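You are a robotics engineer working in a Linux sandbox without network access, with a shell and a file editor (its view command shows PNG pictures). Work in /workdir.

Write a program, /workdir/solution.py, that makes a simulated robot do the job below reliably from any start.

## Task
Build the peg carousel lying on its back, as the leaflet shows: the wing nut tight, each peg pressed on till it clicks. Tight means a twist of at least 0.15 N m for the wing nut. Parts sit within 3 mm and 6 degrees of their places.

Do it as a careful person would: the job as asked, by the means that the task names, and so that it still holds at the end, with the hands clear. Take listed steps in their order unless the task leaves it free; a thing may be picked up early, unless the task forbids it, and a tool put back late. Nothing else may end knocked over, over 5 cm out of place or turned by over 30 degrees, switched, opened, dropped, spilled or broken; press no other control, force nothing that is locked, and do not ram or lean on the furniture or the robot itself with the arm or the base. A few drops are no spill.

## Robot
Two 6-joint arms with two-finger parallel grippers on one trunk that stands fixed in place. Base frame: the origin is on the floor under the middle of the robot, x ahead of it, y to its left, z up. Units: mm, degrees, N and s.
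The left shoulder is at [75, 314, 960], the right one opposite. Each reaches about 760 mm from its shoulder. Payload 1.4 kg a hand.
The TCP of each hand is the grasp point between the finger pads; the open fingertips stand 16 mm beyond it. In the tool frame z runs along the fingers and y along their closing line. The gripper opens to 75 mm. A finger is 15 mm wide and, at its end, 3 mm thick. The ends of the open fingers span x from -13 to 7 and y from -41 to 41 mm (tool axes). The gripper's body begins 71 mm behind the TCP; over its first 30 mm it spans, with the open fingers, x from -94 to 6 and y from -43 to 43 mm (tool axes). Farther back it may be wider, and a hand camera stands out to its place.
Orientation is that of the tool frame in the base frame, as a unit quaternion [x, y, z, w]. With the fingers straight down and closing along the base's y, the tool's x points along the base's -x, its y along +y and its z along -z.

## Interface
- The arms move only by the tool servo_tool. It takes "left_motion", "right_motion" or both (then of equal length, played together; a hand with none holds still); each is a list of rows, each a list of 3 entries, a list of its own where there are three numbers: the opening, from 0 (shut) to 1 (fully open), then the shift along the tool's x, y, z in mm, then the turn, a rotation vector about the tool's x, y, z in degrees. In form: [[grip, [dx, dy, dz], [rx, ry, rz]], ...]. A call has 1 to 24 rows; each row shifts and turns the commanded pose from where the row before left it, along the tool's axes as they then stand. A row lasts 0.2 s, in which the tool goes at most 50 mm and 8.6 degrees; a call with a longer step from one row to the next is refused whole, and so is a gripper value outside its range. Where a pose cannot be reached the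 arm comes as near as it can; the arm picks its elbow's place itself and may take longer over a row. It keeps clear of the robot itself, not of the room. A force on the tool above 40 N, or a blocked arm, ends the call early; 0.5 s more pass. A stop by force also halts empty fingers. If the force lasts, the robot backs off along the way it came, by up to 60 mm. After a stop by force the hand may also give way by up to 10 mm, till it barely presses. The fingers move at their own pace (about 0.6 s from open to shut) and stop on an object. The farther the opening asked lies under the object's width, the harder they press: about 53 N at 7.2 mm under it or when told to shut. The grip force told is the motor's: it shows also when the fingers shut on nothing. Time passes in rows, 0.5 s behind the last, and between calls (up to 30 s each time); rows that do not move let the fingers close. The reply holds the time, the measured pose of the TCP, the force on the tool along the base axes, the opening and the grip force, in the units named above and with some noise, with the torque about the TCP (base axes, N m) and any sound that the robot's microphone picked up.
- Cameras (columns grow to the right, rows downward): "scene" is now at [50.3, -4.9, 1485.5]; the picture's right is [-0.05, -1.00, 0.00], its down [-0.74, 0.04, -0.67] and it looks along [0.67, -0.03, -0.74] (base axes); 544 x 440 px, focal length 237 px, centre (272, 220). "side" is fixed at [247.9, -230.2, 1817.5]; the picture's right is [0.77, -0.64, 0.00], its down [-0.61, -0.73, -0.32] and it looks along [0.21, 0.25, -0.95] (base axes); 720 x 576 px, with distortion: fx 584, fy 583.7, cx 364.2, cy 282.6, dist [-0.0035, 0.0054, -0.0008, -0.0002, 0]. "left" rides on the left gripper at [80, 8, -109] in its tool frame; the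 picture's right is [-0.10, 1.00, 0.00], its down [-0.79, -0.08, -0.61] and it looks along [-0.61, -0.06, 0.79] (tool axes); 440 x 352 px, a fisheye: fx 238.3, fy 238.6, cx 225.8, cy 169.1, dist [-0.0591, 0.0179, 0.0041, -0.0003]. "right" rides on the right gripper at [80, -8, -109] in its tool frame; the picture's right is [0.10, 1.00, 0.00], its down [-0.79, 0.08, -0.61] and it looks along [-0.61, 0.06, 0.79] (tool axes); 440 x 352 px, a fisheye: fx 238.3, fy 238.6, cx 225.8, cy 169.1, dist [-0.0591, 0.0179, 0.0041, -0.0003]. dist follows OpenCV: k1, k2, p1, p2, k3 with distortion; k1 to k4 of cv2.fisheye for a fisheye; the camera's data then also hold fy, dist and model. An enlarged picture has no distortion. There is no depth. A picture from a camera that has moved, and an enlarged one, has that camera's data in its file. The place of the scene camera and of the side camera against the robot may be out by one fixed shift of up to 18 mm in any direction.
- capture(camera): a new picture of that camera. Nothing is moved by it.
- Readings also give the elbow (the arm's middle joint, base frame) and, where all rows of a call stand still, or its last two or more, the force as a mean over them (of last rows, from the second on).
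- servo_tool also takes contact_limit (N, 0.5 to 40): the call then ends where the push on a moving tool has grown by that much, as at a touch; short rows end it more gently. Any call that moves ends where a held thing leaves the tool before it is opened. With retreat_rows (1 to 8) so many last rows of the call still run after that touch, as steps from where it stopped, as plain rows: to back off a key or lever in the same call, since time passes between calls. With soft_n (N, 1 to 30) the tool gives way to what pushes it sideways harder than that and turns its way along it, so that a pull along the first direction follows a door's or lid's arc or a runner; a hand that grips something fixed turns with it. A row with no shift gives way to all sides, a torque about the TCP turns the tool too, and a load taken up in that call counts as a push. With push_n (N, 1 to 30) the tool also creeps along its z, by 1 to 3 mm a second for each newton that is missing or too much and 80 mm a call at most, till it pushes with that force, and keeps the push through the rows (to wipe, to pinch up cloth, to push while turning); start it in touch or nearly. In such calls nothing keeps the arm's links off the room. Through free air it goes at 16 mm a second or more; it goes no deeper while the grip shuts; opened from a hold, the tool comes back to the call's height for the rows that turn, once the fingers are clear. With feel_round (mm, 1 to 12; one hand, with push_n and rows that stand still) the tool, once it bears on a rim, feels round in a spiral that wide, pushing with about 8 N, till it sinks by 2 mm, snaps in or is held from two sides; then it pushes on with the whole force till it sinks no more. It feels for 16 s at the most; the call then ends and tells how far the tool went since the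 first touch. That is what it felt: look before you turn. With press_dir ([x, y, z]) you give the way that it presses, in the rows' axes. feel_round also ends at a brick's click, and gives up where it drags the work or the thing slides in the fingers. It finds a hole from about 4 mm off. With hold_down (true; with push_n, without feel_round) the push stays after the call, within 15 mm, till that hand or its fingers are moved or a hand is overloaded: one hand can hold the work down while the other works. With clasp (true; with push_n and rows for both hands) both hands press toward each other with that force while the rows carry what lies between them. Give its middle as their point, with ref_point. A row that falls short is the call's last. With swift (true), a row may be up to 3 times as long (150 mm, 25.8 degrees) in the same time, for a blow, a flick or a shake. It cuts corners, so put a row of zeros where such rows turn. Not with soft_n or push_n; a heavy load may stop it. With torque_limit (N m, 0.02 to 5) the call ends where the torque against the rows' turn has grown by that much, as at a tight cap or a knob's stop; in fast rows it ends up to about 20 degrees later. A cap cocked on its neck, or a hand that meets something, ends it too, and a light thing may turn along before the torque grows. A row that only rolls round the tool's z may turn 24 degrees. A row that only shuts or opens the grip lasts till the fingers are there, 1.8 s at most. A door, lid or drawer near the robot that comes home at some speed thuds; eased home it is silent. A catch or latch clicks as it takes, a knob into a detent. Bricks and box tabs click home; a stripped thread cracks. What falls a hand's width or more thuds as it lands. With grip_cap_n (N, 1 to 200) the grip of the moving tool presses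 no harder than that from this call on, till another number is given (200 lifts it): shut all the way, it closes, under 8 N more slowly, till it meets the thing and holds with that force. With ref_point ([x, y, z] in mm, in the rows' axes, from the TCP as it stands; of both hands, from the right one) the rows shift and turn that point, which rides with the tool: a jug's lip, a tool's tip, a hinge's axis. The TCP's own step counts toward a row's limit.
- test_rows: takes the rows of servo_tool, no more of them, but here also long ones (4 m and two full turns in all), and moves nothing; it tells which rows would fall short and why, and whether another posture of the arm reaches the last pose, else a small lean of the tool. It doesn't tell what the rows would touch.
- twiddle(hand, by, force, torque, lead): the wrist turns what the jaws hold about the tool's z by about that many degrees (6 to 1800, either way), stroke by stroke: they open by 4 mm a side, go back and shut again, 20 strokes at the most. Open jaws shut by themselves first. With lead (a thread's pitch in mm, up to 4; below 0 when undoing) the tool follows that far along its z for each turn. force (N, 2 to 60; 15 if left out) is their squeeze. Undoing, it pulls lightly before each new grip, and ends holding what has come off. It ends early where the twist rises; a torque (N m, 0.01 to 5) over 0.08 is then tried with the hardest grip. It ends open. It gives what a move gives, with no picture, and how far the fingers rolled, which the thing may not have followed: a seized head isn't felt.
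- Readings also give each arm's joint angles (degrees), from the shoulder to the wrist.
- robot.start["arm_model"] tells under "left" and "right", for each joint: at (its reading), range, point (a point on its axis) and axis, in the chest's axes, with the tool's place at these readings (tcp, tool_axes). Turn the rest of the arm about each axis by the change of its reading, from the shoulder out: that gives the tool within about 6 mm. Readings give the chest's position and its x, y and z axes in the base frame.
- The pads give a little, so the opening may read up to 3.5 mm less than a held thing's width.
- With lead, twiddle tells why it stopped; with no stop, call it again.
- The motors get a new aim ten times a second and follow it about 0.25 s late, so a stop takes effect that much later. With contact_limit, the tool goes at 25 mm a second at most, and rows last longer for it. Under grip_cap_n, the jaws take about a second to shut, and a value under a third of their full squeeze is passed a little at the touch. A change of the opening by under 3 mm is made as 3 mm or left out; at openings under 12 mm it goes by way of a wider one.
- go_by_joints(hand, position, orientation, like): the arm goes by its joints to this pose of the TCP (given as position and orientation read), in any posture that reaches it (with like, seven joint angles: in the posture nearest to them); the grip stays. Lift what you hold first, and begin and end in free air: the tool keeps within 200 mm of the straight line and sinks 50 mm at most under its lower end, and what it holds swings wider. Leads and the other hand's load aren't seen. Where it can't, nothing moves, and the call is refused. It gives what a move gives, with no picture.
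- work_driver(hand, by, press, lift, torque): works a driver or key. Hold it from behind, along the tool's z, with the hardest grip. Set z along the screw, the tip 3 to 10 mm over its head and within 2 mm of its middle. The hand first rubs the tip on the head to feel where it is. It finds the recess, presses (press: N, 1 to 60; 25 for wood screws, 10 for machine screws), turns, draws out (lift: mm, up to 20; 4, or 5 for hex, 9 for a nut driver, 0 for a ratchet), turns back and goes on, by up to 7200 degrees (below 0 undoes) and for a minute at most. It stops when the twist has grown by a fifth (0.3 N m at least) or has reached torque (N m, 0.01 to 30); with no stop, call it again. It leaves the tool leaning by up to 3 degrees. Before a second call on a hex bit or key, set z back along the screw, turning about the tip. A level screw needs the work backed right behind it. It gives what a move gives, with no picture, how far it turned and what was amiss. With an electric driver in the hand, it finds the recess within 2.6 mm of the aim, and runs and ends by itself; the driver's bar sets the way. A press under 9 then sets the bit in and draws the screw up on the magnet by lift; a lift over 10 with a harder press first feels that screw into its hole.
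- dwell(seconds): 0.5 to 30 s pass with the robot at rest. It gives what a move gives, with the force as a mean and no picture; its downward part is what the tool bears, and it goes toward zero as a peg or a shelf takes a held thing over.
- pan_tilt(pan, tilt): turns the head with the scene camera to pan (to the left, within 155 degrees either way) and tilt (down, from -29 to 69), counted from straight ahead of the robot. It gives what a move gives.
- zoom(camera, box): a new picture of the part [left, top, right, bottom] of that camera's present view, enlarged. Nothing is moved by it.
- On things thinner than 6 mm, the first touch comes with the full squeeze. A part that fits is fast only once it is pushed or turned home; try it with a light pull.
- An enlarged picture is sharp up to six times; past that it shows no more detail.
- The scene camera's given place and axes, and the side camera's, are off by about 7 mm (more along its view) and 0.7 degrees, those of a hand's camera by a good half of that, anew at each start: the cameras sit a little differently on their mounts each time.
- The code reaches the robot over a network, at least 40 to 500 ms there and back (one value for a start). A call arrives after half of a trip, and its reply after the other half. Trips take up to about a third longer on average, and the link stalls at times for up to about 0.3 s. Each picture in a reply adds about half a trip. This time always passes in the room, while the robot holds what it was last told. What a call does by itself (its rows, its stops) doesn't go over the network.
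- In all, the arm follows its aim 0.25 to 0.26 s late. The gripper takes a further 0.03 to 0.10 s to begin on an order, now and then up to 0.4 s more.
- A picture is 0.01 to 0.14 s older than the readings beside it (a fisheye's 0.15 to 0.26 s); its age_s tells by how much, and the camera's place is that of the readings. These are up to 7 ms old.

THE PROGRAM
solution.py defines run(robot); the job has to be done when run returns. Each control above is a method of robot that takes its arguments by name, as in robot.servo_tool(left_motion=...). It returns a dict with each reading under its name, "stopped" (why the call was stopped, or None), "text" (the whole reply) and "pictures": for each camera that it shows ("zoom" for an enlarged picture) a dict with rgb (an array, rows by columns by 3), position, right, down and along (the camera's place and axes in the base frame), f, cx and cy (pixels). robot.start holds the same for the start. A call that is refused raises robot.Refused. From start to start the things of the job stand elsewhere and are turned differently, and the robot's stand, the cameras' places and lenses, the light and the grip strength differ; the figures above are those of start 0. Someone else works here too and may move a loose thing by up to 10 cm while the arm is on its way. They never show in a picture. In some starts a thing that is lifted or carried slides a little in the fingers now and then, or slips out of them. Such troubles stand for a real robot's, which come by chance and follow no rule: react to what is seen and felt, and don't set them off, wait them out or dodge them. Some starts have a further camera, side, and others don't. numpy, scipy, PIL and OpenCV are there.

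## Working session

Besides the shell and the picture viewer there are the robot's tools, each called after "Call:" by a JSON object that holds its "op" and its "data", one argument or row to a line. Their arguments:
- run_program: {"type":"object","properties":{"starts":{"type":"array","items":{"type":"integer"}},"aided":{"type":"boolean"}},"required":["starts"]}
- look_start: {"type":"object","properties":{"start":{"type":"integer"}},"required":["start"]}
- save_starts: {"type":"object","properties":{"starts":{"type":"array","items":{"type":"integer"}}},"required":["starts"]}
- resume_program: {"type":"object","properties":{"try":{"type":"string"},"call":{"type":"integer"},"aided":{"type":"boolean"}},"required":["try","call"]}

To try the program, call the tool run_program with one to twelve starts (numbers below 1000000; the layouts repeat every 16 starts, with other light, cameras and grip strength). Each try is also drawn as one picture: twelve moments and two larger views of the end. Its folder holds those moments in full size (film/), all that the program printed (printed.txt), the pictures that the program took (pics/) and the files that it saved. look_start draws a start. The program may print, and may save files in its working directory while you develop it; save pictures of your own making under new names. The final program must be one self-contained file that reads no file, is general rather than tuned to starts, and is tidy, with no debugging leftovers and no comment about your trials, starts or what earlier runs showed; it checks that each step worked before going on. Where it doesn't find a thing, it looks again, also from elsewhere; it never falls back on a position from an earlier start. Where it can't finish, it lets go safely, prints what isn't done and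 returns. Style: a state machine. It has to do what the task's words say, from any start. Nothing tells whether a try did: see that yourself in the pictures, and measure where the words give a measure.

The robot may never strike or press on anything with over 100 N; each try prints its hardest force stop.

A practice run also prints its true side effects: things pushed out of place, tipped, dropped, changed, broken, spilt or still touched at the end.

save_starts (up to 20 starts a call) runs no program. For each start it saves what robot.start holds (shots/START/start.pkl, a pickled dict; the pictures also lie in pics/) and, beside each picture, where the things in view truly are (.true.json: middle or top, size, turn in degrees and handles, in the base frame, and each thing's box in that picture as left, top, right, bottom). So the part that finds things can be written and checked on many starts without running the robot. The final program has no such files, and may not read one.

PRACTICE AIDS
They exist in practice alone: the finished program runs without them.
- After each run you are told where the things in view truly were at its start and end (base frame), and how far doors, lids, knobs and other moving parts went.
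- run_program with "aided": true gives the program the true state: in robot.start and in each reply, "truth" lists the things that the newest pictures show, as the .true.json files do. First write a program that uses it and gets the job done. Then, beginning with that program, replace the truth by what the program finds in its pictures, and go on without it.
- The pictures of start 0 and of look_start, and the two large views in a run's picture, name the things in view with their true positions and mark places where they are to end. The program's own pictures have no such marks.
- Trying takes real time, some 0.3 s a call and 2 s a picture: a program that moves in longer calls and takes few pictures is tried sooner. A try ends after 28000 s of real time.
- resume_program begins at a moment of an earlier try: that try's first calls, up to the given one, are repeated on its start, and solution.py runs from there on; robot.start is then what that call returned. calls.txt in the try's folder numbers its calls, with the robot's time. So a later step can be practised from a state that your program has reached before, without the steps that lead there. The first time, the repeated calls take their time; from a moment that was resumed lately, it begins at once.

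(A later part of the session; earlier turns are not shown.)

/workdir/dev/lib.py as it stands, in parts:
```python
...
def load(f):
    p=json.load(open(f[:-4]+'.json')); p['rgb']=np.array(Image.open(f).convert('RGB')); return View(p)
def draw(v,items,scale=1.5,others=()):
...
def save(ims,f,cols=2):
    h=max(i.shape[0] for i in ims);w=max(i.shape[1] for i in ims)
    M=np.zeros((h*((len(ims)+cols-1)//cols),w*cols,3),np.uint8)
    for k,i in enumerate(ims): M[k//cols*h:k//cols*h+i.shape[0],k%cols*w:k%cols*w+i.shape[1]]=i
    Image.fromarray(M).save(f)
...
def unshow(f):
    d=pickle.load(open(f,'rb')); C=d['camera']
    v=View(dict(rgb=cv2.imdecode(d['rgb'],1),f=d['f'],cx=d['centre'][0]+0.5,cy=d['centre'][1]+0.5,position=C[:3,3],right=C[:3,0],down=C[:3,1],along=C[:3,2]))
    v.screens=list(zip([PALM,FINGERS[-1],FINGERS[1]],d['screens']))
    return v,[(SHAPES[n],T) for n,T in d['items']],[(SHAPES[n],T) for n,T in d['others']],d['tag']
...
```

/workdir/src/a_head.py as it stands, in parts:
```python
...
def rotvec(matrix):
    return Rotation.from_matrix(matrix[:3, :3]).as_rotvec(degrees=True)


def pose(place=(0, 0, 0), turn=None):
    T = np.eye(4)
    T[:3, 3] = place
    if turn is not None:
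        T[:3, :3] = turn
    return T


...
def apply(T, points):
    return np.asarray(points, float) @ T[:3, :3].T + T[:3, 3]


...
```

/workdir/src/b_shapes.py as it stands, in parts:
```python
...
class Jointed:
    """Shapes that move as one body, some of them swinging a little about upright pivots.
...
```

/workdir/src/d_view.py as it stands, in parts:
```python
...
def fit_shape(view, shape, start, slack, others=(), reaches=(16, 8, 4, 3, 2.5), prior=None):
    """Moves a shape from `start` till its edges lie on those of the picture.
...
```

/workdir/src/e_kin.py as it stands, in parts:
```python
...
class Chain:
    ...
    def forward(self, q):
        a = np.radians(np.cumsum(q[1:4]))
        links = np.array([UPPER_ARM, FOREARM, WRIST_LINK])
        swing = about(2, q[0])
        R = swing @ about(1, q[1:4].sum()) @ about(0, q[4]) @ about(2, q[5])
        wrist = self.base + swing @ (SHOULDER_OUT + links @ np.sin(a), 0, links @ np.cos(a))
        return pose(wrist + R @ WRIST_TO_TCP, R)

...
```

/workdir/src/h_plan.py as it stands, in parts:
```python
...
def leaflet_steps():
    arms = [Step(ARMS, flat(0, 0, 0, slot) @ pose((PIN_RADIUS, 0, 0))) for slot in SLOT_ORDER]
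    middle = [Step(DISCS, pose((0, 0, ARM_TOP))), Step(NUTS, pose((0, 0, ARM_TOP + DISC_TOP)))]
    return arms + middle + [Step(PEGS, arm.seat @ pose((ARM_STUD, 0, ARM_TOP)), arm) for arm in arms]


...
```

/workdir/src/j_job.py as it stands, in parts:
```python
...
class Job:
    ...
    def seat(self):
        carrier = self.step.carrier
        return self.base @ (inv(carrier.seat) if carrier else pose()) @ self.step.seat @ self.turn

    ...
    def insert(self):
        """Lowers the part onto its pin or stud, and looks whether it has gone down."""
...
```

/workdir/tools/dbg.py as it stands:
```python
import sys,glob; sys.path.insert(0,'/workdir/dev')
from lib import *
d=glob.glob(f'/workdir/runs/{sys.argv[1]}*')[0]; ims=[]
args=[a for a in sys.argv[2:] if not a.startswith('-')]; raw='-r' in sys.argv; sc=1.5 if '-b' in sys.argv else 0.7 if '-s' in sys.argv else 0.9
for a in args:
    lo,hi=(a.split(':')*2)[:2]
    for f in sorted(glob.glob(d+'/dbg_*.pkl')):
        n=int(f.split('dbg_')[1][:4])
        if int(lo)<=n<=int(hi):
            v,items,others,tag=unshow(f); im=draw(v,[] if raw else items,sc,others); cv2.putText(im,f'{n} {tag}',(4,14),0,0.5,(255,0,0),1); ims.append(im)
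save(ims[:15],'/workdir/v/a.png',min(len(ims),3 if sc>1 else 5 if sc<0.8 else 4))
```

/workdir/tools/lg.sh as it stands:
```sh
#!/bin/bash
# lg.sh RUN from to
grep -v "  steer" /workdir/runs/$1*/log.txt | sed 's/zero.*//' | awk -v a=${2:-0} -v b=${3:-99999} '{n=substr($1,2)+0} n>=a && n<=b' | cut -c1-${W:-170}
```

```bash
cd /workdir && W=170 tools/lg.sh 032_start18 707 776 | grep -v 'steer\|reset\|STATE\|force\|swings' | head -60; python tools/dbg.py 032_start18 720:740
```

```text
[707] released 0.87 134 [-0.9  2.   1.8] [ 1.4 -0.   0.2]
[707] plan peg [0.8 inf inf 0. ] [342.9 -94.5] -20.04 site [ 408. -129.] 874.49 edge 269.30
[710] sight 1.00 130 raw [-4.5  2.2 -1.4] now [-4.2  7.8] -0.41 
[710] grasp peg [ 379.6 -417.5] 0.00 [  0.   0. 180.]
[712] sight 0.90 138 raw [ 0.1 -0.7 -0. ] now [-0.4  1. ] 0.18 
[718] grasp error [ 0.4 -0.8 -0.1] [-0.4  0.7  0.3]
[719] width 11.10
[722] held 0.91 69 [-1.9  0.2 -0. ] [ 0.2  0.7 -0.2]
[724] refine 0.79 68 [1.6 0.1 0. ]
[724] measure 0.79 419 off [ 5.7 -0.7 32. ] [-0.6 -0.6 -2.1] base 740.50 [-0.  -0.5] TRUE [ 1.5 -2.5 33.6] tilt 2 
[735] held 0.89 74 [ 0.  -0.1  0.1] [-0.   0.   0.1]
[736] refine 0.71 69 [0.2 0.1 0. ]
[736] measure 0.84 388 off [-1.9  2.4 15.2] [0.9 0.1 0. ] base 740.55 [ 0.2 -0.4] TRUE [-3.9  0.6 16.6] tilt 2 
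[736] landing [-0.1  0.5] [ 0.3 -0.4  0. ]
[737] entered [ 0.9 -0.6  6.6] [-2.3 -3.8  2.5]
[739] held 0.91 75 [ 0.1 -0.   0.3] [-0.1  0.1 -0.2]
[740] refine 1.00 43 [-0.   0.   0.1]
[740] measure 0.89 403 off [ 1.4 -0.  12.3] [ 1.4  1.2 -0.3] base 738.68 [1.1 1.5] TRUE [-0.8 -1.2  8.6] tilt 2 
[744] held 0.89 75 [ 0.  -0.   0.1] [-0.  0. -0.]
[745] refine 0.74 73 [0.2 0.1 0.1]
[745] measure 0.86 388 off [-2.2  1.4 16. ] [ 0.9  1.1 -0.2] base 739.19 [1.1 2.1] TRUE [-5.3  0.8 11.8] tilt 2 
[745] landing [-0.3 -0.6] [ 0.2  0.5 -0.2]
[746] entered [-1.5  0.5 13.4] [-4.1 -5.3  4.3]
[748] held 0.89 75 [ 0.  -0.   0.2] [-0.1  0.1 -0.1]
[749] refine 0.85 59 [0.3 0.1 0.1]
[749] measure 0.86 392 off [-1.6  1.  14.7] [ 0.5  0.9 -0.2] base 738.59 [1.1 2.2] TRUE [-4.4  0.6  9.8] tilt 3 
[754] held 0.89 75 [ 0.  0. -0.] [-0.   0.   0.1]
[755] refine 0.79 78 [0.2 0.1 0.1]
[755] measure 0.86 392 off [-2.5  2.8 15.5] [ 0.8  0.9 -0.2] base 739.12 [1.2 2.1] TRUE [-5.9  2.9 10.9] tilt 3 
[755] landing [-0.7  0.8] [ 0.2  0.3 -0.2]
[758] held 0.91 75 [-0.  -0.  -0.1] [ 0. -0. -0.]
[759] refine 0.82 68 [0.  0.1 0.1]
[759] measure 0.87 390 off [-1.7  2.6 15.4] [ 0.8  0.6 -0.2] base 739.35 [1. 2.] TRUE [-4.9  2.7 11.8] tilt 3 
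[759] landing [0.  0.7] [ 0.2  0.  -0.2]
[760] entered [-1.   1.6 13.4] [-2.5 -3.   4.5]
[762] held 0.91 75 [-0.  0. -0.] [ 0. -0.  0.]
[763] refine 0.88 60 [0.1 0.1 0.1]
[763] measure 0.89 383 off [-1.4  2.2 14.4] [ 0.8  0.5 -0.1] base 738.61 [1.1 2. ] TRUE [-4.2  1.6  9.8] tilt 3 
[769] held 0.91 75 [ 0.  -0.   0.2] [-0.  0. -0.]
[770] refine 0.84 68 [0.2 0.1 0.1]
[770] measure 0.87 386 off [-2.2  1.7 14.8] [ 0.6  0.7 -0.1] base 739.06 [1.1 2. ] TRUE [-5.1  1.8 10.8] tilt 3 
[770] landing [-0.6 -0. ] [ 0.1  0.2 -0.1]
[771] entered [-2.5  0.9 13.5] [-1.1 -1.2  4.8]
[773] held 0.91 75 [-0.  -0.  -0.1] [-0.  0. -0.]
[774] refine 0.78 68 [0.2 0.1 0.1]
[774] measure 0.87 381 off [-2.1  1.6 14.8] [ 0.8  0.9 -0. ] base 738.21 [1.1 2.1] TRUE [-5.2  1.8  9.8] tilt 3 
[775] TROUBLE the peg will not go down
```

View /workdir/v/a.png

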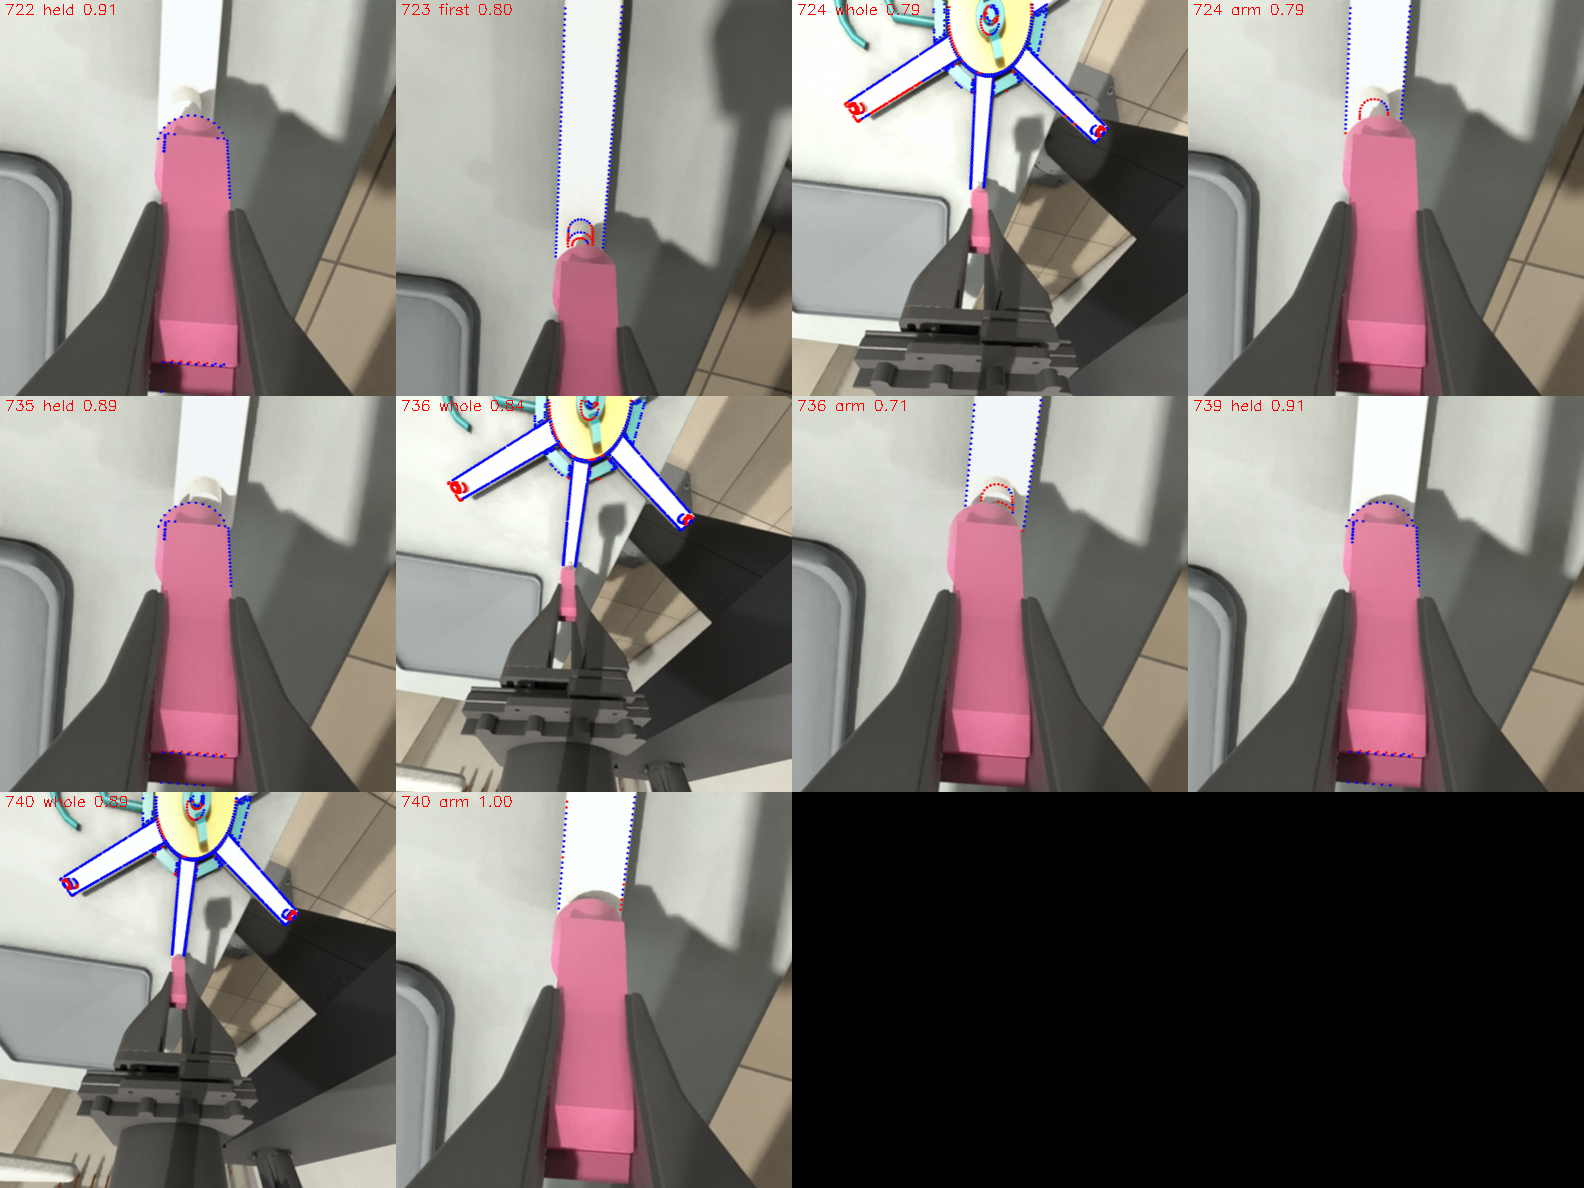

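```bash
cd /workdir && cat > /tmp/m.py <<'E'
import sys; sys.path.insert(0,'/workdir/dev')
from lib import *
import glob
f=[f for f in sorted(glob.glob('runs/032_start18/dbg_0736_*')) if unshow(f)[3].startswith('whole')][0]
v,items,others,tag=unshow(f); print(v.f,v.size,v.centre)
im=draw(v,items,3,others)
Image.fromarray(im[:800]).save('v/a.png')
E
python /tmp/m.py
```

```text
184.9 [440 440] [190.  231.4]
```

View /workdir/v/a.png

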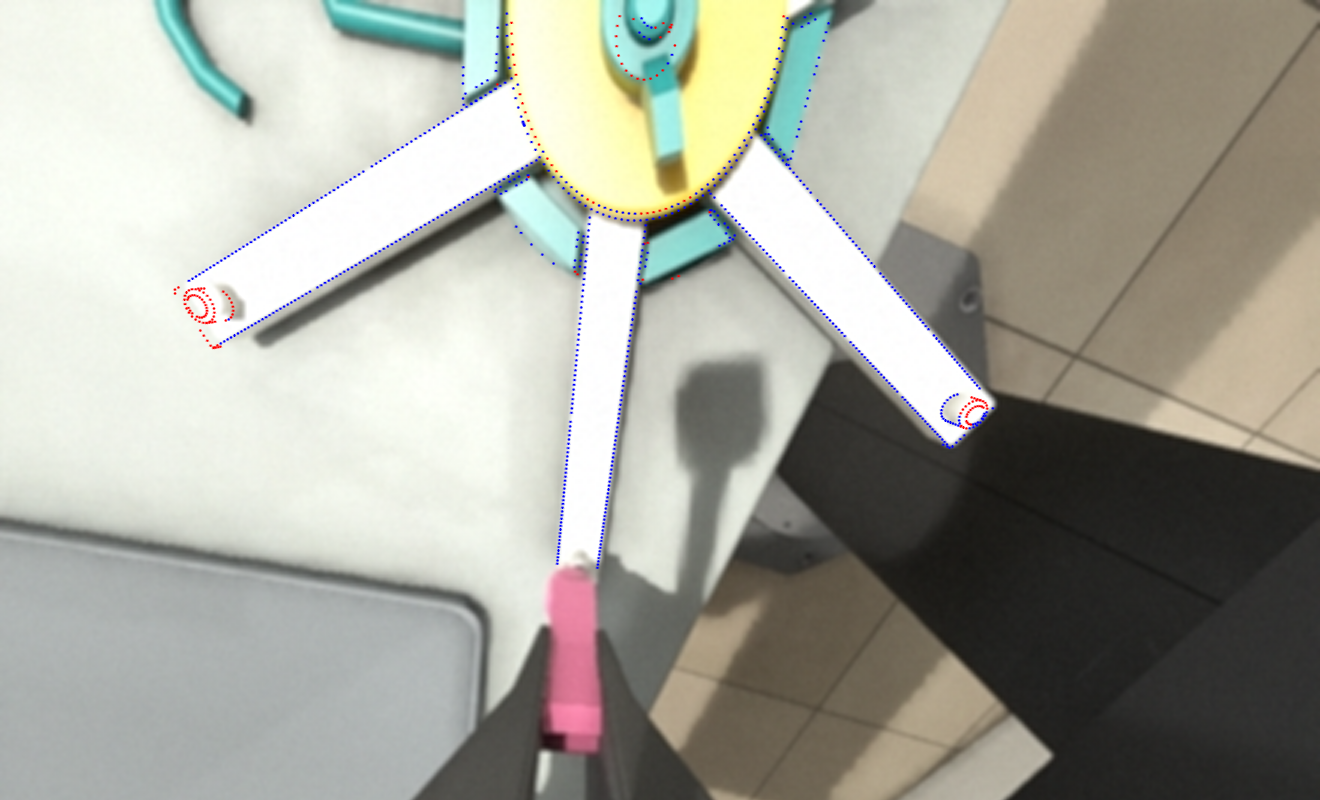

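```bash
cd /workdir && cat > dev/t_pegs.py <<'E'
import sys; sys.path.insert(0,'/workdir/dev')
from lib import *
import glob,re
def samples(runs):
    for r in runs:
        for line in open(r+'/log.txt'):
            m=re.match(r'\[(\d+)\] measure .*?off \[(.*?)\].*TRUE \[(.*?)\]',line)
            if not m: continue
            n=int(m[1]); recs={}
            for k in (n-2,n-1,n):
                for f in sorted(glob.glob(f'{r}/dbg_{k:04d}_*')):
                    u=unshow(f); recs[u[3].split()[0]]=u
            if 'whole' in recs and 'held' in recs:
                yield r,n,recs,np.array(m[2].split(),float),np.array(m[3].split(),float)
def body_of(recs):
    items=recs['whole'][1]; H=items[0][1]; arms=leaflet_steps()[:6]
    mem=[]
    for s,T in items:
        L=inv(H)@T
        piv=None if s in(HUB,DISC) else int(np.argmin([np.linalg.norm(apply(a.seat,(96 if s is PEG else 0,0,0))[:2]-L[:2,3]) for a in arms]))
        mem.append((s,L,piv))
    return Jointed(mem,[a.seat[:3,3] for a in arms]),H
if __name__=='__main__':
    S=list(samples(['runs/031_start1','runs/032_start18','runs/032_start19','runs/032_start24']))
    pickle.dump([(r,n) for r,n,*_ in S],open('/tmp/s.pkl','wb'))
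    for r,n,recs,off,true in S:
        if 'first' not in recs: continue
        body,H=body_of(recs); v=recs['whole'][0]
        A=recs['arm'][1][0][1]; cam=apply(inv(A),v.camera[:3,3])-(96,0,28)
        print(r[-7:],n,'cam',cam,'err',off-true,'z',round(H[2,3],1),np.degrees(H[:2,2]))
E
python dev/t_pegs.py
```

```text
_start1 604 cam [ 78.2  11.2 187.1] err [-0.8 -1.   1.1] z 741.2 [0.4 0.2]
_start1 641 cam [-81.    2.  188.8] err [-0.6  0.3  1.3] z 744.6 [ 1.3 -1.4]
_start1 683 cam [-107.1    2.3  163.6] err [0.1 2.4 0. ] z 742.4 [-0.3 -0.4]
_start1 719 cam [-111.6   -2.7  147.5] err [ 0.9  1.2 -1.8] z 744.5 [ 0.1 -1.7]
_start1 769 cam [ 85.8   1.2 189.4] err [ 2.3 -0.3 -0.2] z 741.0 [ 0.7 -0.4]
start18 631 cam [-87.3 -13.5 184.5] err [-2.2 -0.6  1.1] z 743.0 [2.3 0.1]
start18 685 cam [-77.3  -6.7 182. ] err [-1.5 -1.1 -2.2] z 743.2 [ 1.1 -0.5]
start18 724 cam [-84.   -6.2 185.2] err [ 4.2  1.8 -1.6] z 743.4 [-0.4 -0.8]
start18 794 cam [-88.2  -3.1 188.3] err [ 2.4 -0.9  3.7] z 741.1 [0.1 2.1]
start19 578 cam [ 81.4  10.3 187.7] err [-1.8 -5.6  1. ] z 738.2 [-0.2  0.2]
start19 630 cam [-100.6   -2.5  171.4] err [-1.   0.5  2. ] z 740.6 [-0.2 -0.2]
start19 668 cam [-121.2   -1.   137.4] err [ 1.2 -0.2 -1.6] z 748.3 [-1.1  0.1]
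start19 706 cam [-124.4    2.3  142.5] err [ 4.7 -0.7 -2.2] z 744.5 [ 0.3 -0.9]
start19 741 cam [-124.     0.9  142.1] err [ 2.2 -0.2 -1.3] z 739.4 [ 0.4 -0.2]
start19 794 cam [-135.    -0.1  105.4] err [-1.  -1.9 -1.8] z 746.3 [-0.4 -0.2]
start19 840 cam [-73.3  -9.4 178.5] err [-2.6  1.  -0.7] z 743.5 [ 0.  -1.4]
start24 552 cam [ 86.    6.4 185.2] err [-1.1 -4.8  3.3] z 738.6 [ 0.2 -0.4]
start24 596 cam [ 92.4  -5.6 183.7] err [-2.4 -0.1  2.2] z 739.2 [0.  0.1]
start24 643 cam [-87.7  -8.9 182.5] err [-0.7  0.8  1.5] z 740.8 [-0.  -0.3]
start24 674 cam [-117.9   -5.8  147. ] err [-0.6  1.   2.3] z 746.1 [-0.3  1.9]
start24 714 cam [-120.9    2.3  148.1] err [ 1.7  0.4 -3.1] z 741.2 [ 0.5 -1.1]
start24 763 cam [-118.1   -5.8  148.6] err [ 1.9  1.  -1.7] z 740.6 [ 0.6 -0.4]
start24 842 cam [-118.8   -4.4  139.8] err [-0.5 -0.1 -2.3] z 741.5 [-0.4 -0.3]
```

```bash
cd /workdir && cat > /tmp/m.py <<'E'
import sys; sys.path.insert(0,'/workdir/dev')
from t_pegs import *
S=list(samples(['runs/031_start1','runs/032_start18','runs/032_start19','runs/032_start24']))
E=[]
for r,n,recs,off,true in S:
    if true[2]<11: continue
    close,[(_,A)],others,_=recs['arm']; P=recs['held'][1][0][1]
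    s0=inv(A@pose((96,0,ARM_TOP)))@P
    f=fit_shape(close,ARM,A,(4,4,5,0.2,0.1,1),others,(20,12,8,5,3,2.5))
    s1=inv(f.T@pose((96,0,ARM_TOP)))@P
    e=(s0[2,3]-true[2],s1[2,3]-true[2]); E.append(e)
    if 'first' in recs: print(r[-7:],n,np.array(e),'shift',(s1-s0)[:3,3],round(f.share,2),f.count,np.sqrt(np.diag(f.spread))[:3],round(close.f),np.percentile(close.rgb.mean(2),97))
E=np.array(E); print(E.mean(0),E.std(0))
E
python /tmp/m.py
```

```text
_start1 604 [ 1.1 -1.4] shift [-0.9 -0.1 -2.5] 0.64 165 [0.3 0.3 0.9] 935 213.0
_start1 641 [ 1.3 -2.7] shift [ 1.8 -0.1 -4. ] 0.6 120 [0.5 0.4 1.2] 947 229.33333
_start1 683 [-0.   0.7] shift [-0.4 -0.   0.7] 0.77 133 [0.6 0.3 0.9] 729 239.66667
_start1 719 [-1.8 -2.9] shift [ 0.7  0.  -1.1] 0.88 81 [1.3 0.2 2.1] 696 212.0
_start1 769 [-0.2 -3.4] shift [-1.2 -0.  -3.2] 0.88 66 [0.4 0.2 1. ] 944 217.0
start18 631 [ 1.1 -7.3] shift [ 3.8  0.6 -8.4] 0.56 125 [0.7 0.3 1.5] 912 243.66667
start18 685 [-2.2 -3.9] shift [ 2.9  0.  -1.8] 0.51 118 [0.6 0.5 1.5] 922 252.33333
start18 724 [-1.6 -3.5] shift [-2.6  0.  -1.9] 0.91 56 [1.  0.3 2.6] 919 250.66667
start18 794 [3.7 3.3] shift [ 0.2  0.  -0.4] 0.63 107 [0.6 0.3 1.3] 927 249.0
start19 578 [ 1.  -2.1] shift [-1.1 -1.4 -3.1] 0.23 137 [0.7 1.2 2. ] 926 238.0
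start19 630 [ 2.  -2.4] shift [ 2.5  0.  -4.4] 0.61 126 [0.7 0.4 1.2] 753 248.0
start19 668 [-1.6  0.5] shift [-1.7  0.   2.1] 0.67 139 [0.7 0.3 0.8] 644 227.66667
start19 706 [-2.2 -2.7] shift [ 0.5 -0.  -0.6] 0.71 124 [0.8 0.4 1. ] 622 242.66667
start19 741 [-1.3 -1. ] shift [ 3.5 -0.   0.3] 0.75 116 [0.8 0.5 1. ] 629 239.66667
start19 794 [-1.8 -0.8] shift [-1.2  0.   1. ] 0.85 169 [0.8 0.1 0.6] 574 235.0
start19 840 [-0.7 -1.9] shift [ 2.8  0.  -1.3] 0.69 127 [0.4 0.4 1.1] 907 218.66667
start24 552 [3.3 1.4] shift [-0.2 -2.4 -1.9] 0.26 175 [0.8 0.4 1.9] 887 207.33333
start24 596 [2.2 0.4] shift [-0.8  0.1 -1.9] 0.64 138 [0.4 0.3 1. ] 892 197.33333
start24 643 [ 1.5 -5.9] shift [ 3.4  0.3 -7.3] 0.61 132 [0.6 0.3 1.3] 896 218.0
start24 674 [2.3 3.3] shift [-0.8 -0.   1. ] 0.69 135 [0.7 0.3 0.9] 708 227.0
start24 714 [-3.1 -2.4] shift [-0.5 -0.   0.7] 0.74 133 [0.7 0.2 0.9] 682 235.0
start24 763 [-1.7 -2.9] shift [ 0.9  0.  -1.2] 0.75 134 [0.7 0.3 0.9] 673 216.33333
start24 842 [-2.3 -2.9] shift [ 0.5  0.  -0.7] 0.9 87 [1.5 0.2 2.1] 678 224.33333
[-0.1 -1.7] [2.  2.1]
```

```bash
cd /workdir && cat > /tmp/m.py <<'E'
import sys; sys.path.insert(0,'/workdir/dev')
from t_pegs import *
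S=list(samples(['runs/032_start19','runs/032_start24']))
ims=[]
for r,n,recs,off,true in S:
    if 'first' in recs and n in(578,706,552):
        for k in('arm','first','whole'):
            v,items,others,tag=recs[k]; ims.append(draw(v,items,1.0,others))
save(ims,'v/a.png',3)
E
python /tmp/m.py
```

```text
(no output)
```

View /workdir/v/a.png

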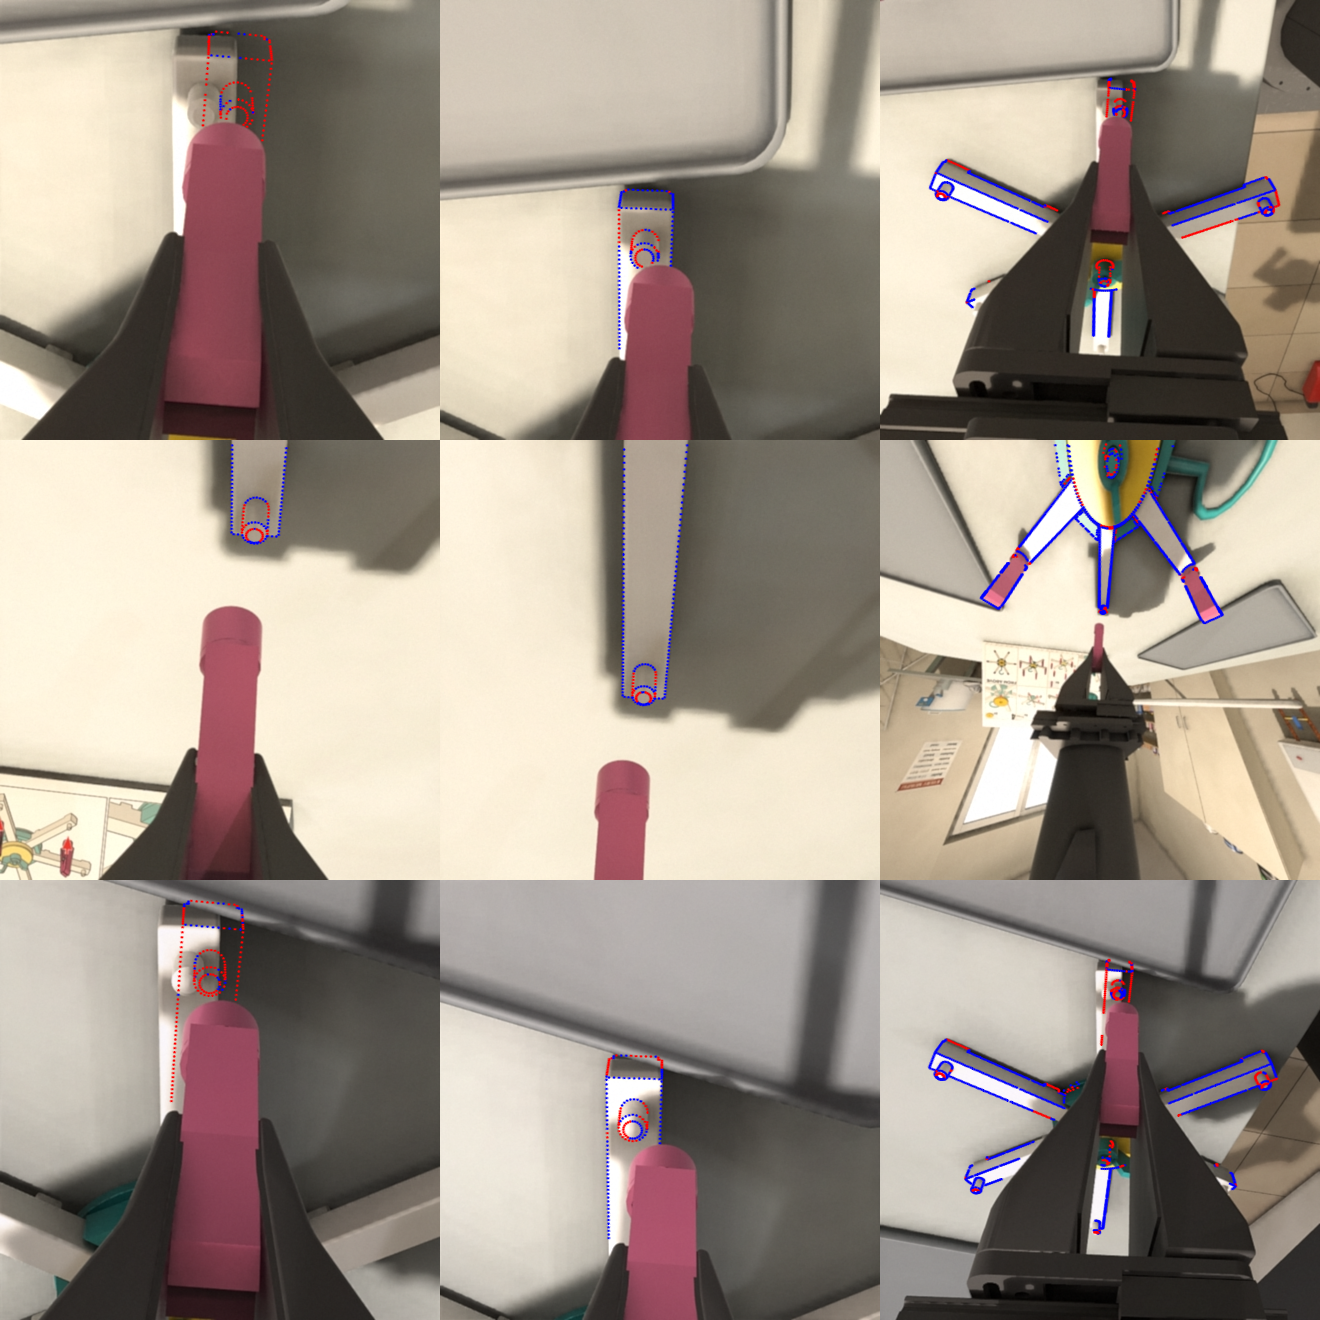

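```bash
cd /workdir && W=130 tools/lg.sh 032_start24 730 816 | grep  'press\|TROUBLE\|measure\|STATE\|entered' | grep -v 'STATE \(align\|insert\|plan\)' | cut -c1-125; W=130 tools/lg.sh 032_start19 0 900 | grep -B7 -A14 'blocked' | grep 'press\|TROUBLE\|measure\|STATE'| cut -c1-125; for s in 18 19 24; do grep -A1 'heard: snap' runs/032_start$s/log.txt | grep press; done; grep -h '!!' runs/032*/log.txt | sed 's/^\[[0-9]*\]//' | sort | uniq -c
```

```text
[731] measure 0.89 517 off [ 2.4 -1.3 16. ] [-0.4 -1.  -0.3] base 738.63 [ 0.6 -0.7] TRUE [-1.  -1.5 17.6] tilt 1 
[734] measure 0.89 524 off [ 2.1  0.5 15.9] [-0.  -0.8 -0.1] base 738.93 [ 0.6 -0.7] TRUE [-1.2 -0.  17.6] tilt 1 
[735] entered [-2.   0.6  6.9] [-4.  -5.   2.7]
[738] measure 0.89 513 off [-3.2 -0.1  8.4] [-0.1 -0.2  0.1] base 738.74 [ 0.6 -0.7] TRUE [-4.6 -1.2 10.6] tilt 0 
[738] STATE press
[739] press 8 [4.9 6.2 8.5] [-4.4 -0.1  6.4]
[740] press 13 [ 0.8  0.8 11.2] [-6.9  0.2  4.3]
[741] press 18 [ 1.7  1.9 17.3] [-8.4  2.2  2.5]
[742] press 23 [-1.6 -1.9 20.3] [-10.5   2.1  -0.4]
[743] press 27 [-0.9 -1.1 24.2] [-12.1   3.4  -2.2]
[744]    !! ['stopped in row 3 (right hand): the arm was blocked; the commanded pose is now the measured one'] {}
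[744] TROUBLE stopped in row 3 (right hand): the arm was blocked; the commanded pose is now the measured one
[744] STATE recover
[745] STATE survey
[753] STATE locate
[759] STATE carry
[763] measure 0.91 554 off [-3.1 -5.  35.9] [-0.6  0.6 -2. ] base 740.01 [ 0.4 -0.2] TRUE [-5.  -6.  37.6] tilt 0 
[774] measure 0.91 524 off [-0.8  0.1 13.4] [ 0.1 -0.3 -0.3] base 739.38 [ 0.4 -0.3] TRUE [-3.3 -1.  14.6] tilt 1 
[777] measure 0.91 527 off [ 2.1  0.4 13.6] [ 0.1 -0.6 -0.2] base 739.73 [ 0.4 -0.4] TRUE [-1.2 -0.2 15.6] tilt 1 
[778] entered [-1.9 -0.8  8.2] [-0.   0.2  1.7]
[781] measure 0.92 511 off [-3.8 -0.2  8.9] [ 0.   0.3 -0.2] base 739.66 [ 0.5 -0.3] TRUE [-4.7 -1.2 10.6] tilt 1 
[781] STATE press
[782] press 8 [-1.  -1.2  4.8] [-5.7  0.8  6.2]
[783] press 13 [ 2.3  2.8 11.7] [-7.   0.7  4.7]
[784] press 18 [-0.6 -0.1 15.4] [-8.9  1.6  2.6]
[785] press 23 [ 0.6  1.3 20. ] [-11.4   1.9  -0.6]
[786] press 27 [ 2.7  4.4 23.7] [-12.3   2.2  -1.8]
[787]    !! ['stopped in row 3 (right hand): the arm was blocked; the commanded pose is now the measured one'] {}
[787] TROUBLE stopped in row 3 (right hand): the arm was blocked; the commanded pose is now the measured one
[787] STATE recover
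[788] STATE put_back
[808] STATE survey
[816] STATE locate
[718] measure 0.87 474 off [-0.  -0.1  8.1] [-0.3 -0.  -0.1] base 740.33 [ 0.4 -0.3] TRUE [-4.3 -0.1 10.6] tilt 0 
[718] STATE press
[719] press 8 [2.8 1.8 7.4] [-1.2  0.5  6.1]
[720] press 13 [ 1.7  1.4 12.3] [-3.   0.4  4.3]
[721] press 18 [ 2.3  1.3 17.6] [-5.   0.5  2.5]
[722]    !! ['stopped in row 3 (right hand): the arm was blocked; the commanded pose is now the measured one'] {}
[722] TROUBLE stopped in row 3 (right hand): the arm was blocked; the commanded pose is now the measured one
[722] STATE recover
[723] STATE survey
[731] STATE plan
[731] STATE locate
[663] press 18 [-3.4 -0.8 13.6] [-0.3 -1.5  1.2]
[703] press 23 [ 0.2  0.8 14.5] [ 0.4 -2.9 -3.8]
[610] press 23 [-1.2 -1.  17.2] [ 0.4  2.1 -1. ]
[646] press 18 [-2.8 -1.7 13. ] [-3.2 -2.3 -4.4]
[688] press 18 [-0.2 -0.2 13.3] [-3.6  3.1 -5.4]
[757] press 18 [-3.  -2.6 13. ] [-5.1  1.2 -6.2]
[820] press 18 [ 0.1  0.8 14.8] [ 4.  -3.2 -5.6]
[860] press 23 [ 0.9  1.1 18.7] [-0.1  3.7 -5.4]
[579] press 23 [ 0.6  0.1 16.4] [ 0.2  4.7 -1.1]
[620] press 23 [ 1.6  1.9 17.4] [-3.9  1.1  0.8]
[655] press 18 [-2.3 -1.9 12.9] [-2.5 -2.8 -5.3]
[691] press 18 [ 0.7  2.1 13.4] [-1.7  3.8 -1.7]
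[877] press 18 [-0.1 -0.1 13.8] [-6.3  2.  -7.1]
     13     !! ['heard: snap'] {'heard': 'snap'}
      3     !! ['stopped in row 3 (right hand): the arm was blocked; the commanded pose is now the measured one'] {}
```

```bash
cd /workdir && cat > /tmp/m.py <<'E'
import sys; sys.path.insert(0,'/workdir/dev')
from lib import *
import re
ch=Chain((0,-314))
for r in('032_start19','032_start24','031_start1'):
    C={c[0]:c for c in pickle.load(open(f'runs/{r}/calls.pkl','rb'))}
    L=open(f'runs/{r}/log.txt').read()
    P=[(int(a),int(b)) for a,b in re.findall(r'\[(\d+)\] press (\d+)',L)]
    for k,(n,f) in enumerate(P):
        if k+1==len(P) or P[k+1][1]<f:
            c=C[n]; A,B=ch.forward(c[2]),ch.forward(c[3])
            print(r,n,f,'BLOCK next' if f'[{n+1}] TROUBLE' in L else '',c[3]-c[2],(B-A)[:3,3],round(np.linalg.norm((B-A)[:3,3]),1),round(np.linalg.norm(rotvec(inv(A)@B)),1))
E
python /tmp/m.py
```

```text
032_start19 593 34  [-0.   8.1  4.5 -3.7 -6.2  0.2] [-42.7  -6.1 -67.5] 80.1 10.8
032_start19 610 23  [-0.   5.4  2.5 -1.1 -4.1  0.1] [-29.9  -4.7 -44.6] 53.9 8.0
032_start19 646 18  [-0.1  5.5  2.4  2.2  0.3 -0.2] [-34.4 -18.4 -54.4] 66.9 10.1
032_start19 688 18  [-0.1  5.5  4.   6.3  1.5  0.2] [-42.1 -50.5 -69.7] 95.8 16.0
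032_start19 721 18 BLOCK next [-0.1  6.8  4.2  7.7 -0.8  0.1] [-61.7 -44.9 -86.6] 115.4 18.8
032_start19 757 18  [-0.1  5.3  5.2  7.6 -0.7 -0. ] [-61.4 -45.2 -77.4] 108.7 18.1
032_start19 820 18  [0.  6.  4.  8.  3.3 0.4] [-46.2 -59.7 -80. ] 110.0 18.5
032_start19 860 23  [-0.   6.   3.4  1.5 -5.8  0.1] [-38.1 -31.3 -59.1] 77.0 12.5
032_start24 579 23  [-0.1  4.7  2.9  1.8 -3.9  0.3] [-37.4 -21.4 -38.1] 57.5 10.2
032_start24 620 23  [-0.2  4.3  2.4 -1.2  0.8 -0.1] [ -9.7 -21.5 -30.2] 38.3 5.5
032_start24 655 18  [-0.1  5.7  1.7  1.1  3.2 -0.4] [-18.9 -26.5 -52.8] 62.0 9.0
032_start24 691 18  [-0.   5.1  4.2  3.8  0.1  0.2] [-24.  -47.5 -61.5] 81.3 13.1
032_start24 743 27 BLOCK next [-0.3 10.3  4.4 10.5  0.5 -0.4] [ -62.7  -83.2 -105.8] 148.5 25.3
032_start24 786 27 BLOCK next [-0.1 10.1  4.8 10.2  0.8 -0.3] [ -63.4  -82.2 -106.4] 148.6 25.1
032_start24 877 18  [-0.2  6.1  3.2  7.9  0.3 -0.4] [-42.2 -55.6 -72.1] 100.4 17.2
031_start1 587 23  [-0.1  4.3  2.9  0.2 -3.6  0.1] [-32.9 -11.2 -34.3] 48.9 8.2
031_start1 622 18  [ 0.1  4.6  2.   2.8  4.3 -0.2] [-13.8 -38.2 -41.3] 57.9 10.4
031_start1 663 23  [-0.   5.6  3.9 -0.3  4.8 -0.3] [-30.  -27.9 -57.6] 70.7 10.3
031_start1 698 18  [-0.1  6.1  2.3  6.   0.6  0. ] [-35.5 -44.5 -62.8] 84.8 14.4
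031_start1 734 18  [ 0.   5.6  3.4  7.  -0.1 -0.2] [-53.2 -40.1 -65.3] 93.2 16.0
031_start1 787 23  [ 0.   3.8  2.5 -2.5  1.5 -0. ] [ -9.8 -14.7 -29.8] 34.6 4.1
```

```bash
cd /workdir && cat > /tmp/m.py <<'E'
import sys; sys.path.insert(0,'/workdir/dev')
from lib import *
import re
ch=Chain((0,-314))
for r,n in(('032_start19',722),('032_start24',744),('032_start24',787)):
    C={c[0]:c for c in pickle.load(open(f'runs/{r}/calls.pkl','rb'))}
    for m,k in((n-1,n-1),(n-1,n),(n,n),(n+1,n+1)):
        A,B=ch.forward(C[m][2]),ch.forward(C[k][3])
        print(r,m,k,C[m][2],C[k][3]-C[m][2],round(np.linalg.norm((B-A)[:3,3]),1),round(np.linalg.norm(rotvec(inv(A)@B)),1),C[k][4])
E
python /tmp/m.py; grep -h '^72[0-3] ' runs/032_start19/calls.txt; grep -h '^74[2-5] ' runs/032_start24/calls.txt
```

```text
032_start19 721 721 [37.3 62.5 34.2 56.3  6.5 12.1] [-0.1  6.8  4.2  7.7 -0.8  0.1] 115.4 18.8 [ 2.3  1.3 17.6]
032_start19 721 722 [37.3 62.5 34.2 56.3  6.5 12.1] [-0.1  8.8  5.4 10.  -1.1  0.1] 147.1 24.3 [-1.8 -1.7 20.2]
032_start19 722 722 [37.3 62.2 34.1 55.7  6.6 12.2] [-0.   9.2  5.5 10.5 -1.3  0. ] 152.7 25.2 [-1.8 -1.7 20.2]
032_start19 723 723 [37.3 62.  34.2 55.6  6.6 12.1] [ 0.   0.1 -0.1  0.1  0.1  0.1] 1.1 0.2 [0.8 0.2 2.7]
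032_start24 743 743 [50.9 60.5 37.2 59.2  2.6 10.6] [-0.3 10.3  4.4 10.5  0.5 -0.4] 148.5 25.3 [-0.9 -1.1 24.2]
032_start24 743 744 [50.9 60.5 37.2 59.2  2.6 10.6] [-0.3 11.9  5.3 12.   0.5 -0.5] 170.4 29.2 [-0.8 -0.9 24.5]
032_start24 744 744 [50.8 60.1 36.3 59.3  3.2 10.5] [-0.1 12.3  6.3 11.9 -0.1 -0.3] 180.4 30.5 [-0.8 -0.9 24.5]
032_start24 745 745 [50.8 60.1 36.1 59.3  3.3 10.6] [-0.   0.   0.2  0.  -0.2 -0.1] 1.4 0.3 [-1.9 -2.6  3.8]
032_start24 786 786 [50.6 61.5 35.2 60.4  2.1 10.3] [-0.1 10.1  4.8 10.2  0.8 -0.3] 148.6 25.1 [ 2.7  4.4 23.7]
032_start24 786 787 [50.6 61.5 35.2 60.4  2.1 10.3] [-0.1 11.7  5.7 11.6  0.8 -0.4] 170.6 29.1 [-0.8 -1.  25.7]
032_start24 787 787 [50.6 60.8 34.9 60.1  2.8 10.2] [-0.2 12.4  6.  12.   0.1 -0.3] 179.9 30.4 [-0.8 -1.  25.7]
032_start24 788 788 [50.6 60.6 35.2 59.7  2.7 10.2] [ 0.   0.2 -0.3  0.4  0.1  0. ] 1.4 0.3 [-2.1 -2.2  4. ]
720 1062.5 s servo_tool
721 1063.7 s servo_tool
722 1065.4 s servo_tool
723 1066.2 s servo_tool
742 1078.3 s servo_tool
743 1079.5 s servo_tool
744 1080.6 s servo_tool
745 1081.3 s servo_tool
```

```bash
cd /workdir && W=140 tools/lg.sh 032_start20 30 182 | grep -v 'steer\|reset\|spot\|seated' | cut -c1-135 | head -70; python tools/dbg.py 032_start20 58:85
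```

```text
[31] sight 0.82 1089 raw [0.8 0.6 0.3] now [0.2 0.1] 0.07 
[31] hub off target [1.1 1. ] 0.01
[31] STATE plan
[31] plan arm [0.] [436.2 -47.2] -8.96 site [435. -48.] 6.20 edge 322.82
[31] STATE survey
[39] STATE plan
[39] plan arm [1.3] [442.4 -48.8] -8.65 site [438. -51.] 1.76 edge 324.00
[39] STATE locate
[44] sight 0.68 973 raw [ 0.6 19.2 -1.9] now [22.3  7.2] 0.86 
[44] STATE fetch
[48] sight 0.84 332 raw [-6.6  0.2 -0.4] now [ 0.3 -5.7] -0.24 
[48] grasp arm [483.5 276.3] 5.84 [  0. -12.   0.]
[50] sight 0.90 330 raw [ 0.2 -0.8 -0.3] now [ 0.5 -0.9] -0.06 
[55] grasp error [ 0.1  0.6 -0.4] [-0.2 -0.2 -0.2]
[56] width 13.00
[56] STATE carry
[59] held 0.83 121 [-0.6 -0.1 -0.4] [-0.2 -1.4  1.4]
[61] measure 0.81 1111 off [ 3.8  4.5 35.1] [-2.8 -2.1  3.1] base 740.11 [0.2 0.1] TRUE [ 3.3  5.4 36. ] tilt 3 
[61] STATE align
[77] held 0.82 115 [ 0.1 -0.  -0.1] [ 0.  -0.   0.1]
[78] measure 0.79 1103 off [-1.4  2.8 18.2] [-1.7 -0.3  0. ] base 735.07 [ 1.1 -0.6] TRUE [-2.2 10.2 11.8] tilt 1 
[78] landing [-1.7  5.7] [-0.9 -0.2  0. ]
[94] held 0.84 124 [0. 0. 0.] [ 0.  0. -0.]
[95] measure 0.75 1163 off [-2.3 15.  12.9] [0.3 0.2 0. ] base 740.31 [0.1 0.3] TRUE [-2.4 14.9 12. ] tilt 1 
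[95] landing [-2.4 15.9] [0.6 0.2 0. ]
[110] held 0.84 122 [ 0. -0.  0.] [-0.  -0.   0.2]
[111] measure 0.77 1150 off [ 1.3 11.5 13.9] [-0.2 -0.9  0.3] base 739.07 [0.4 0.1] TRUE [ 1.5 11.7 13. ] tilt 0 
[111] landing [ 1.2 12.8] [ 0.1 -0.9  0.3]
[117] held 0.84 122 [-0.1 -0.   0. ] [-0.   0.2  0. ]
[118] measure 0.75 1158 off [-1.6 11.5 14.6] [-0.3  0.1  0.3] base 740.30 [0.1 0.3] TRUE [-2.1 11.3 13. ] tilt 1 
[118] landing [-1.7 13.2] [0.1 0.1 0.3]
[121] held 0.84 122 [-0.  0.  0.] [ 0. -0. -0.]
[122] measure 0.76 1131 off [-1.4  9.  14.7] [-0.8  0.   0.2] base 740.33 [0.1 0.3] TRUE [-1.6  9.1 13. ] tilt 1 
[122] landing [-1.6 10.6] [-0.4  0.1  0.2]
[123] held 0.84 122 [ 0.  -0.  -0.1] [-0.  0.  0.]
[124] measure 0.76 1131 off [-1.4  8.9 14.6] [-0.8  0.1  0.3] base 740.33 [0.1 0.3] TRUE [-1.6  9.1 13. ] tilt 1 
[124] landing [-1.5 10.6] [-0.4  0.1  0.3]
[124] TROUBLE the arm will not line up
[124] STATE recover
[125] STATE survey
[133] STATE plan
[133] plan arm [1.3] [442.4 -48.8] -8.62 site [438. -51.] 1.99 edge 324.00
[133] STATE locate
[138] sight 0.71 1202 raw [25.1  0.9  1. ] now [23.9  4.7] -0.52 
[138] STATE carry
[141] held 0.80 103 [ 0. -0. -0.] [ 0.1 -0.1 -0.4]
[143] TROUBLE the arm's seat is not to be seen
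[143] STATE recover
[144] STATE put_back
[152] STATE survey
[160] STATE plan
[160] plan arm [1.2] [442.4 -48.8] -8.62 site [438. -51.] 1.94 edge 324.00
[160] STATE locate
[165] sight 0.66 1205 raw [24.3  4.8  0.4] now [23.7  5.5] -0.42 
[165] STATE fetch
[165] TROUBLE no arm is to be had
[165] STATE recover
[166] TRUTH [('carousel hub', [478.0, -30.0, 761.0], -69.0, 0), ('carousel arm', [418.0, 230.0, 758.0], -90.0, 0), ('carousel arm', [45
[166] STATE survey
[174] STATE plan
[174] plan arm [1.3] [442.5 -48.8] -8.62 site [438. -51.] 1.86 edge 324.00
[174] STATE locate
[179] sight 0.67 1206 raw [23.9  5.3 -0.3] now [23.7  5.6] -0.38 
[179] STATE fetch
[179] TROUBLE no arm is to be had
[179] STATE recover
[180] TRUTH [('carousel hub', [478.0, -30.0, 761.0], -69.0, 0), ('carousel arm', [418.0, 230.0, 758.0], -90.0, 0), ('carousel arm', [45
[180] STATE leave
```

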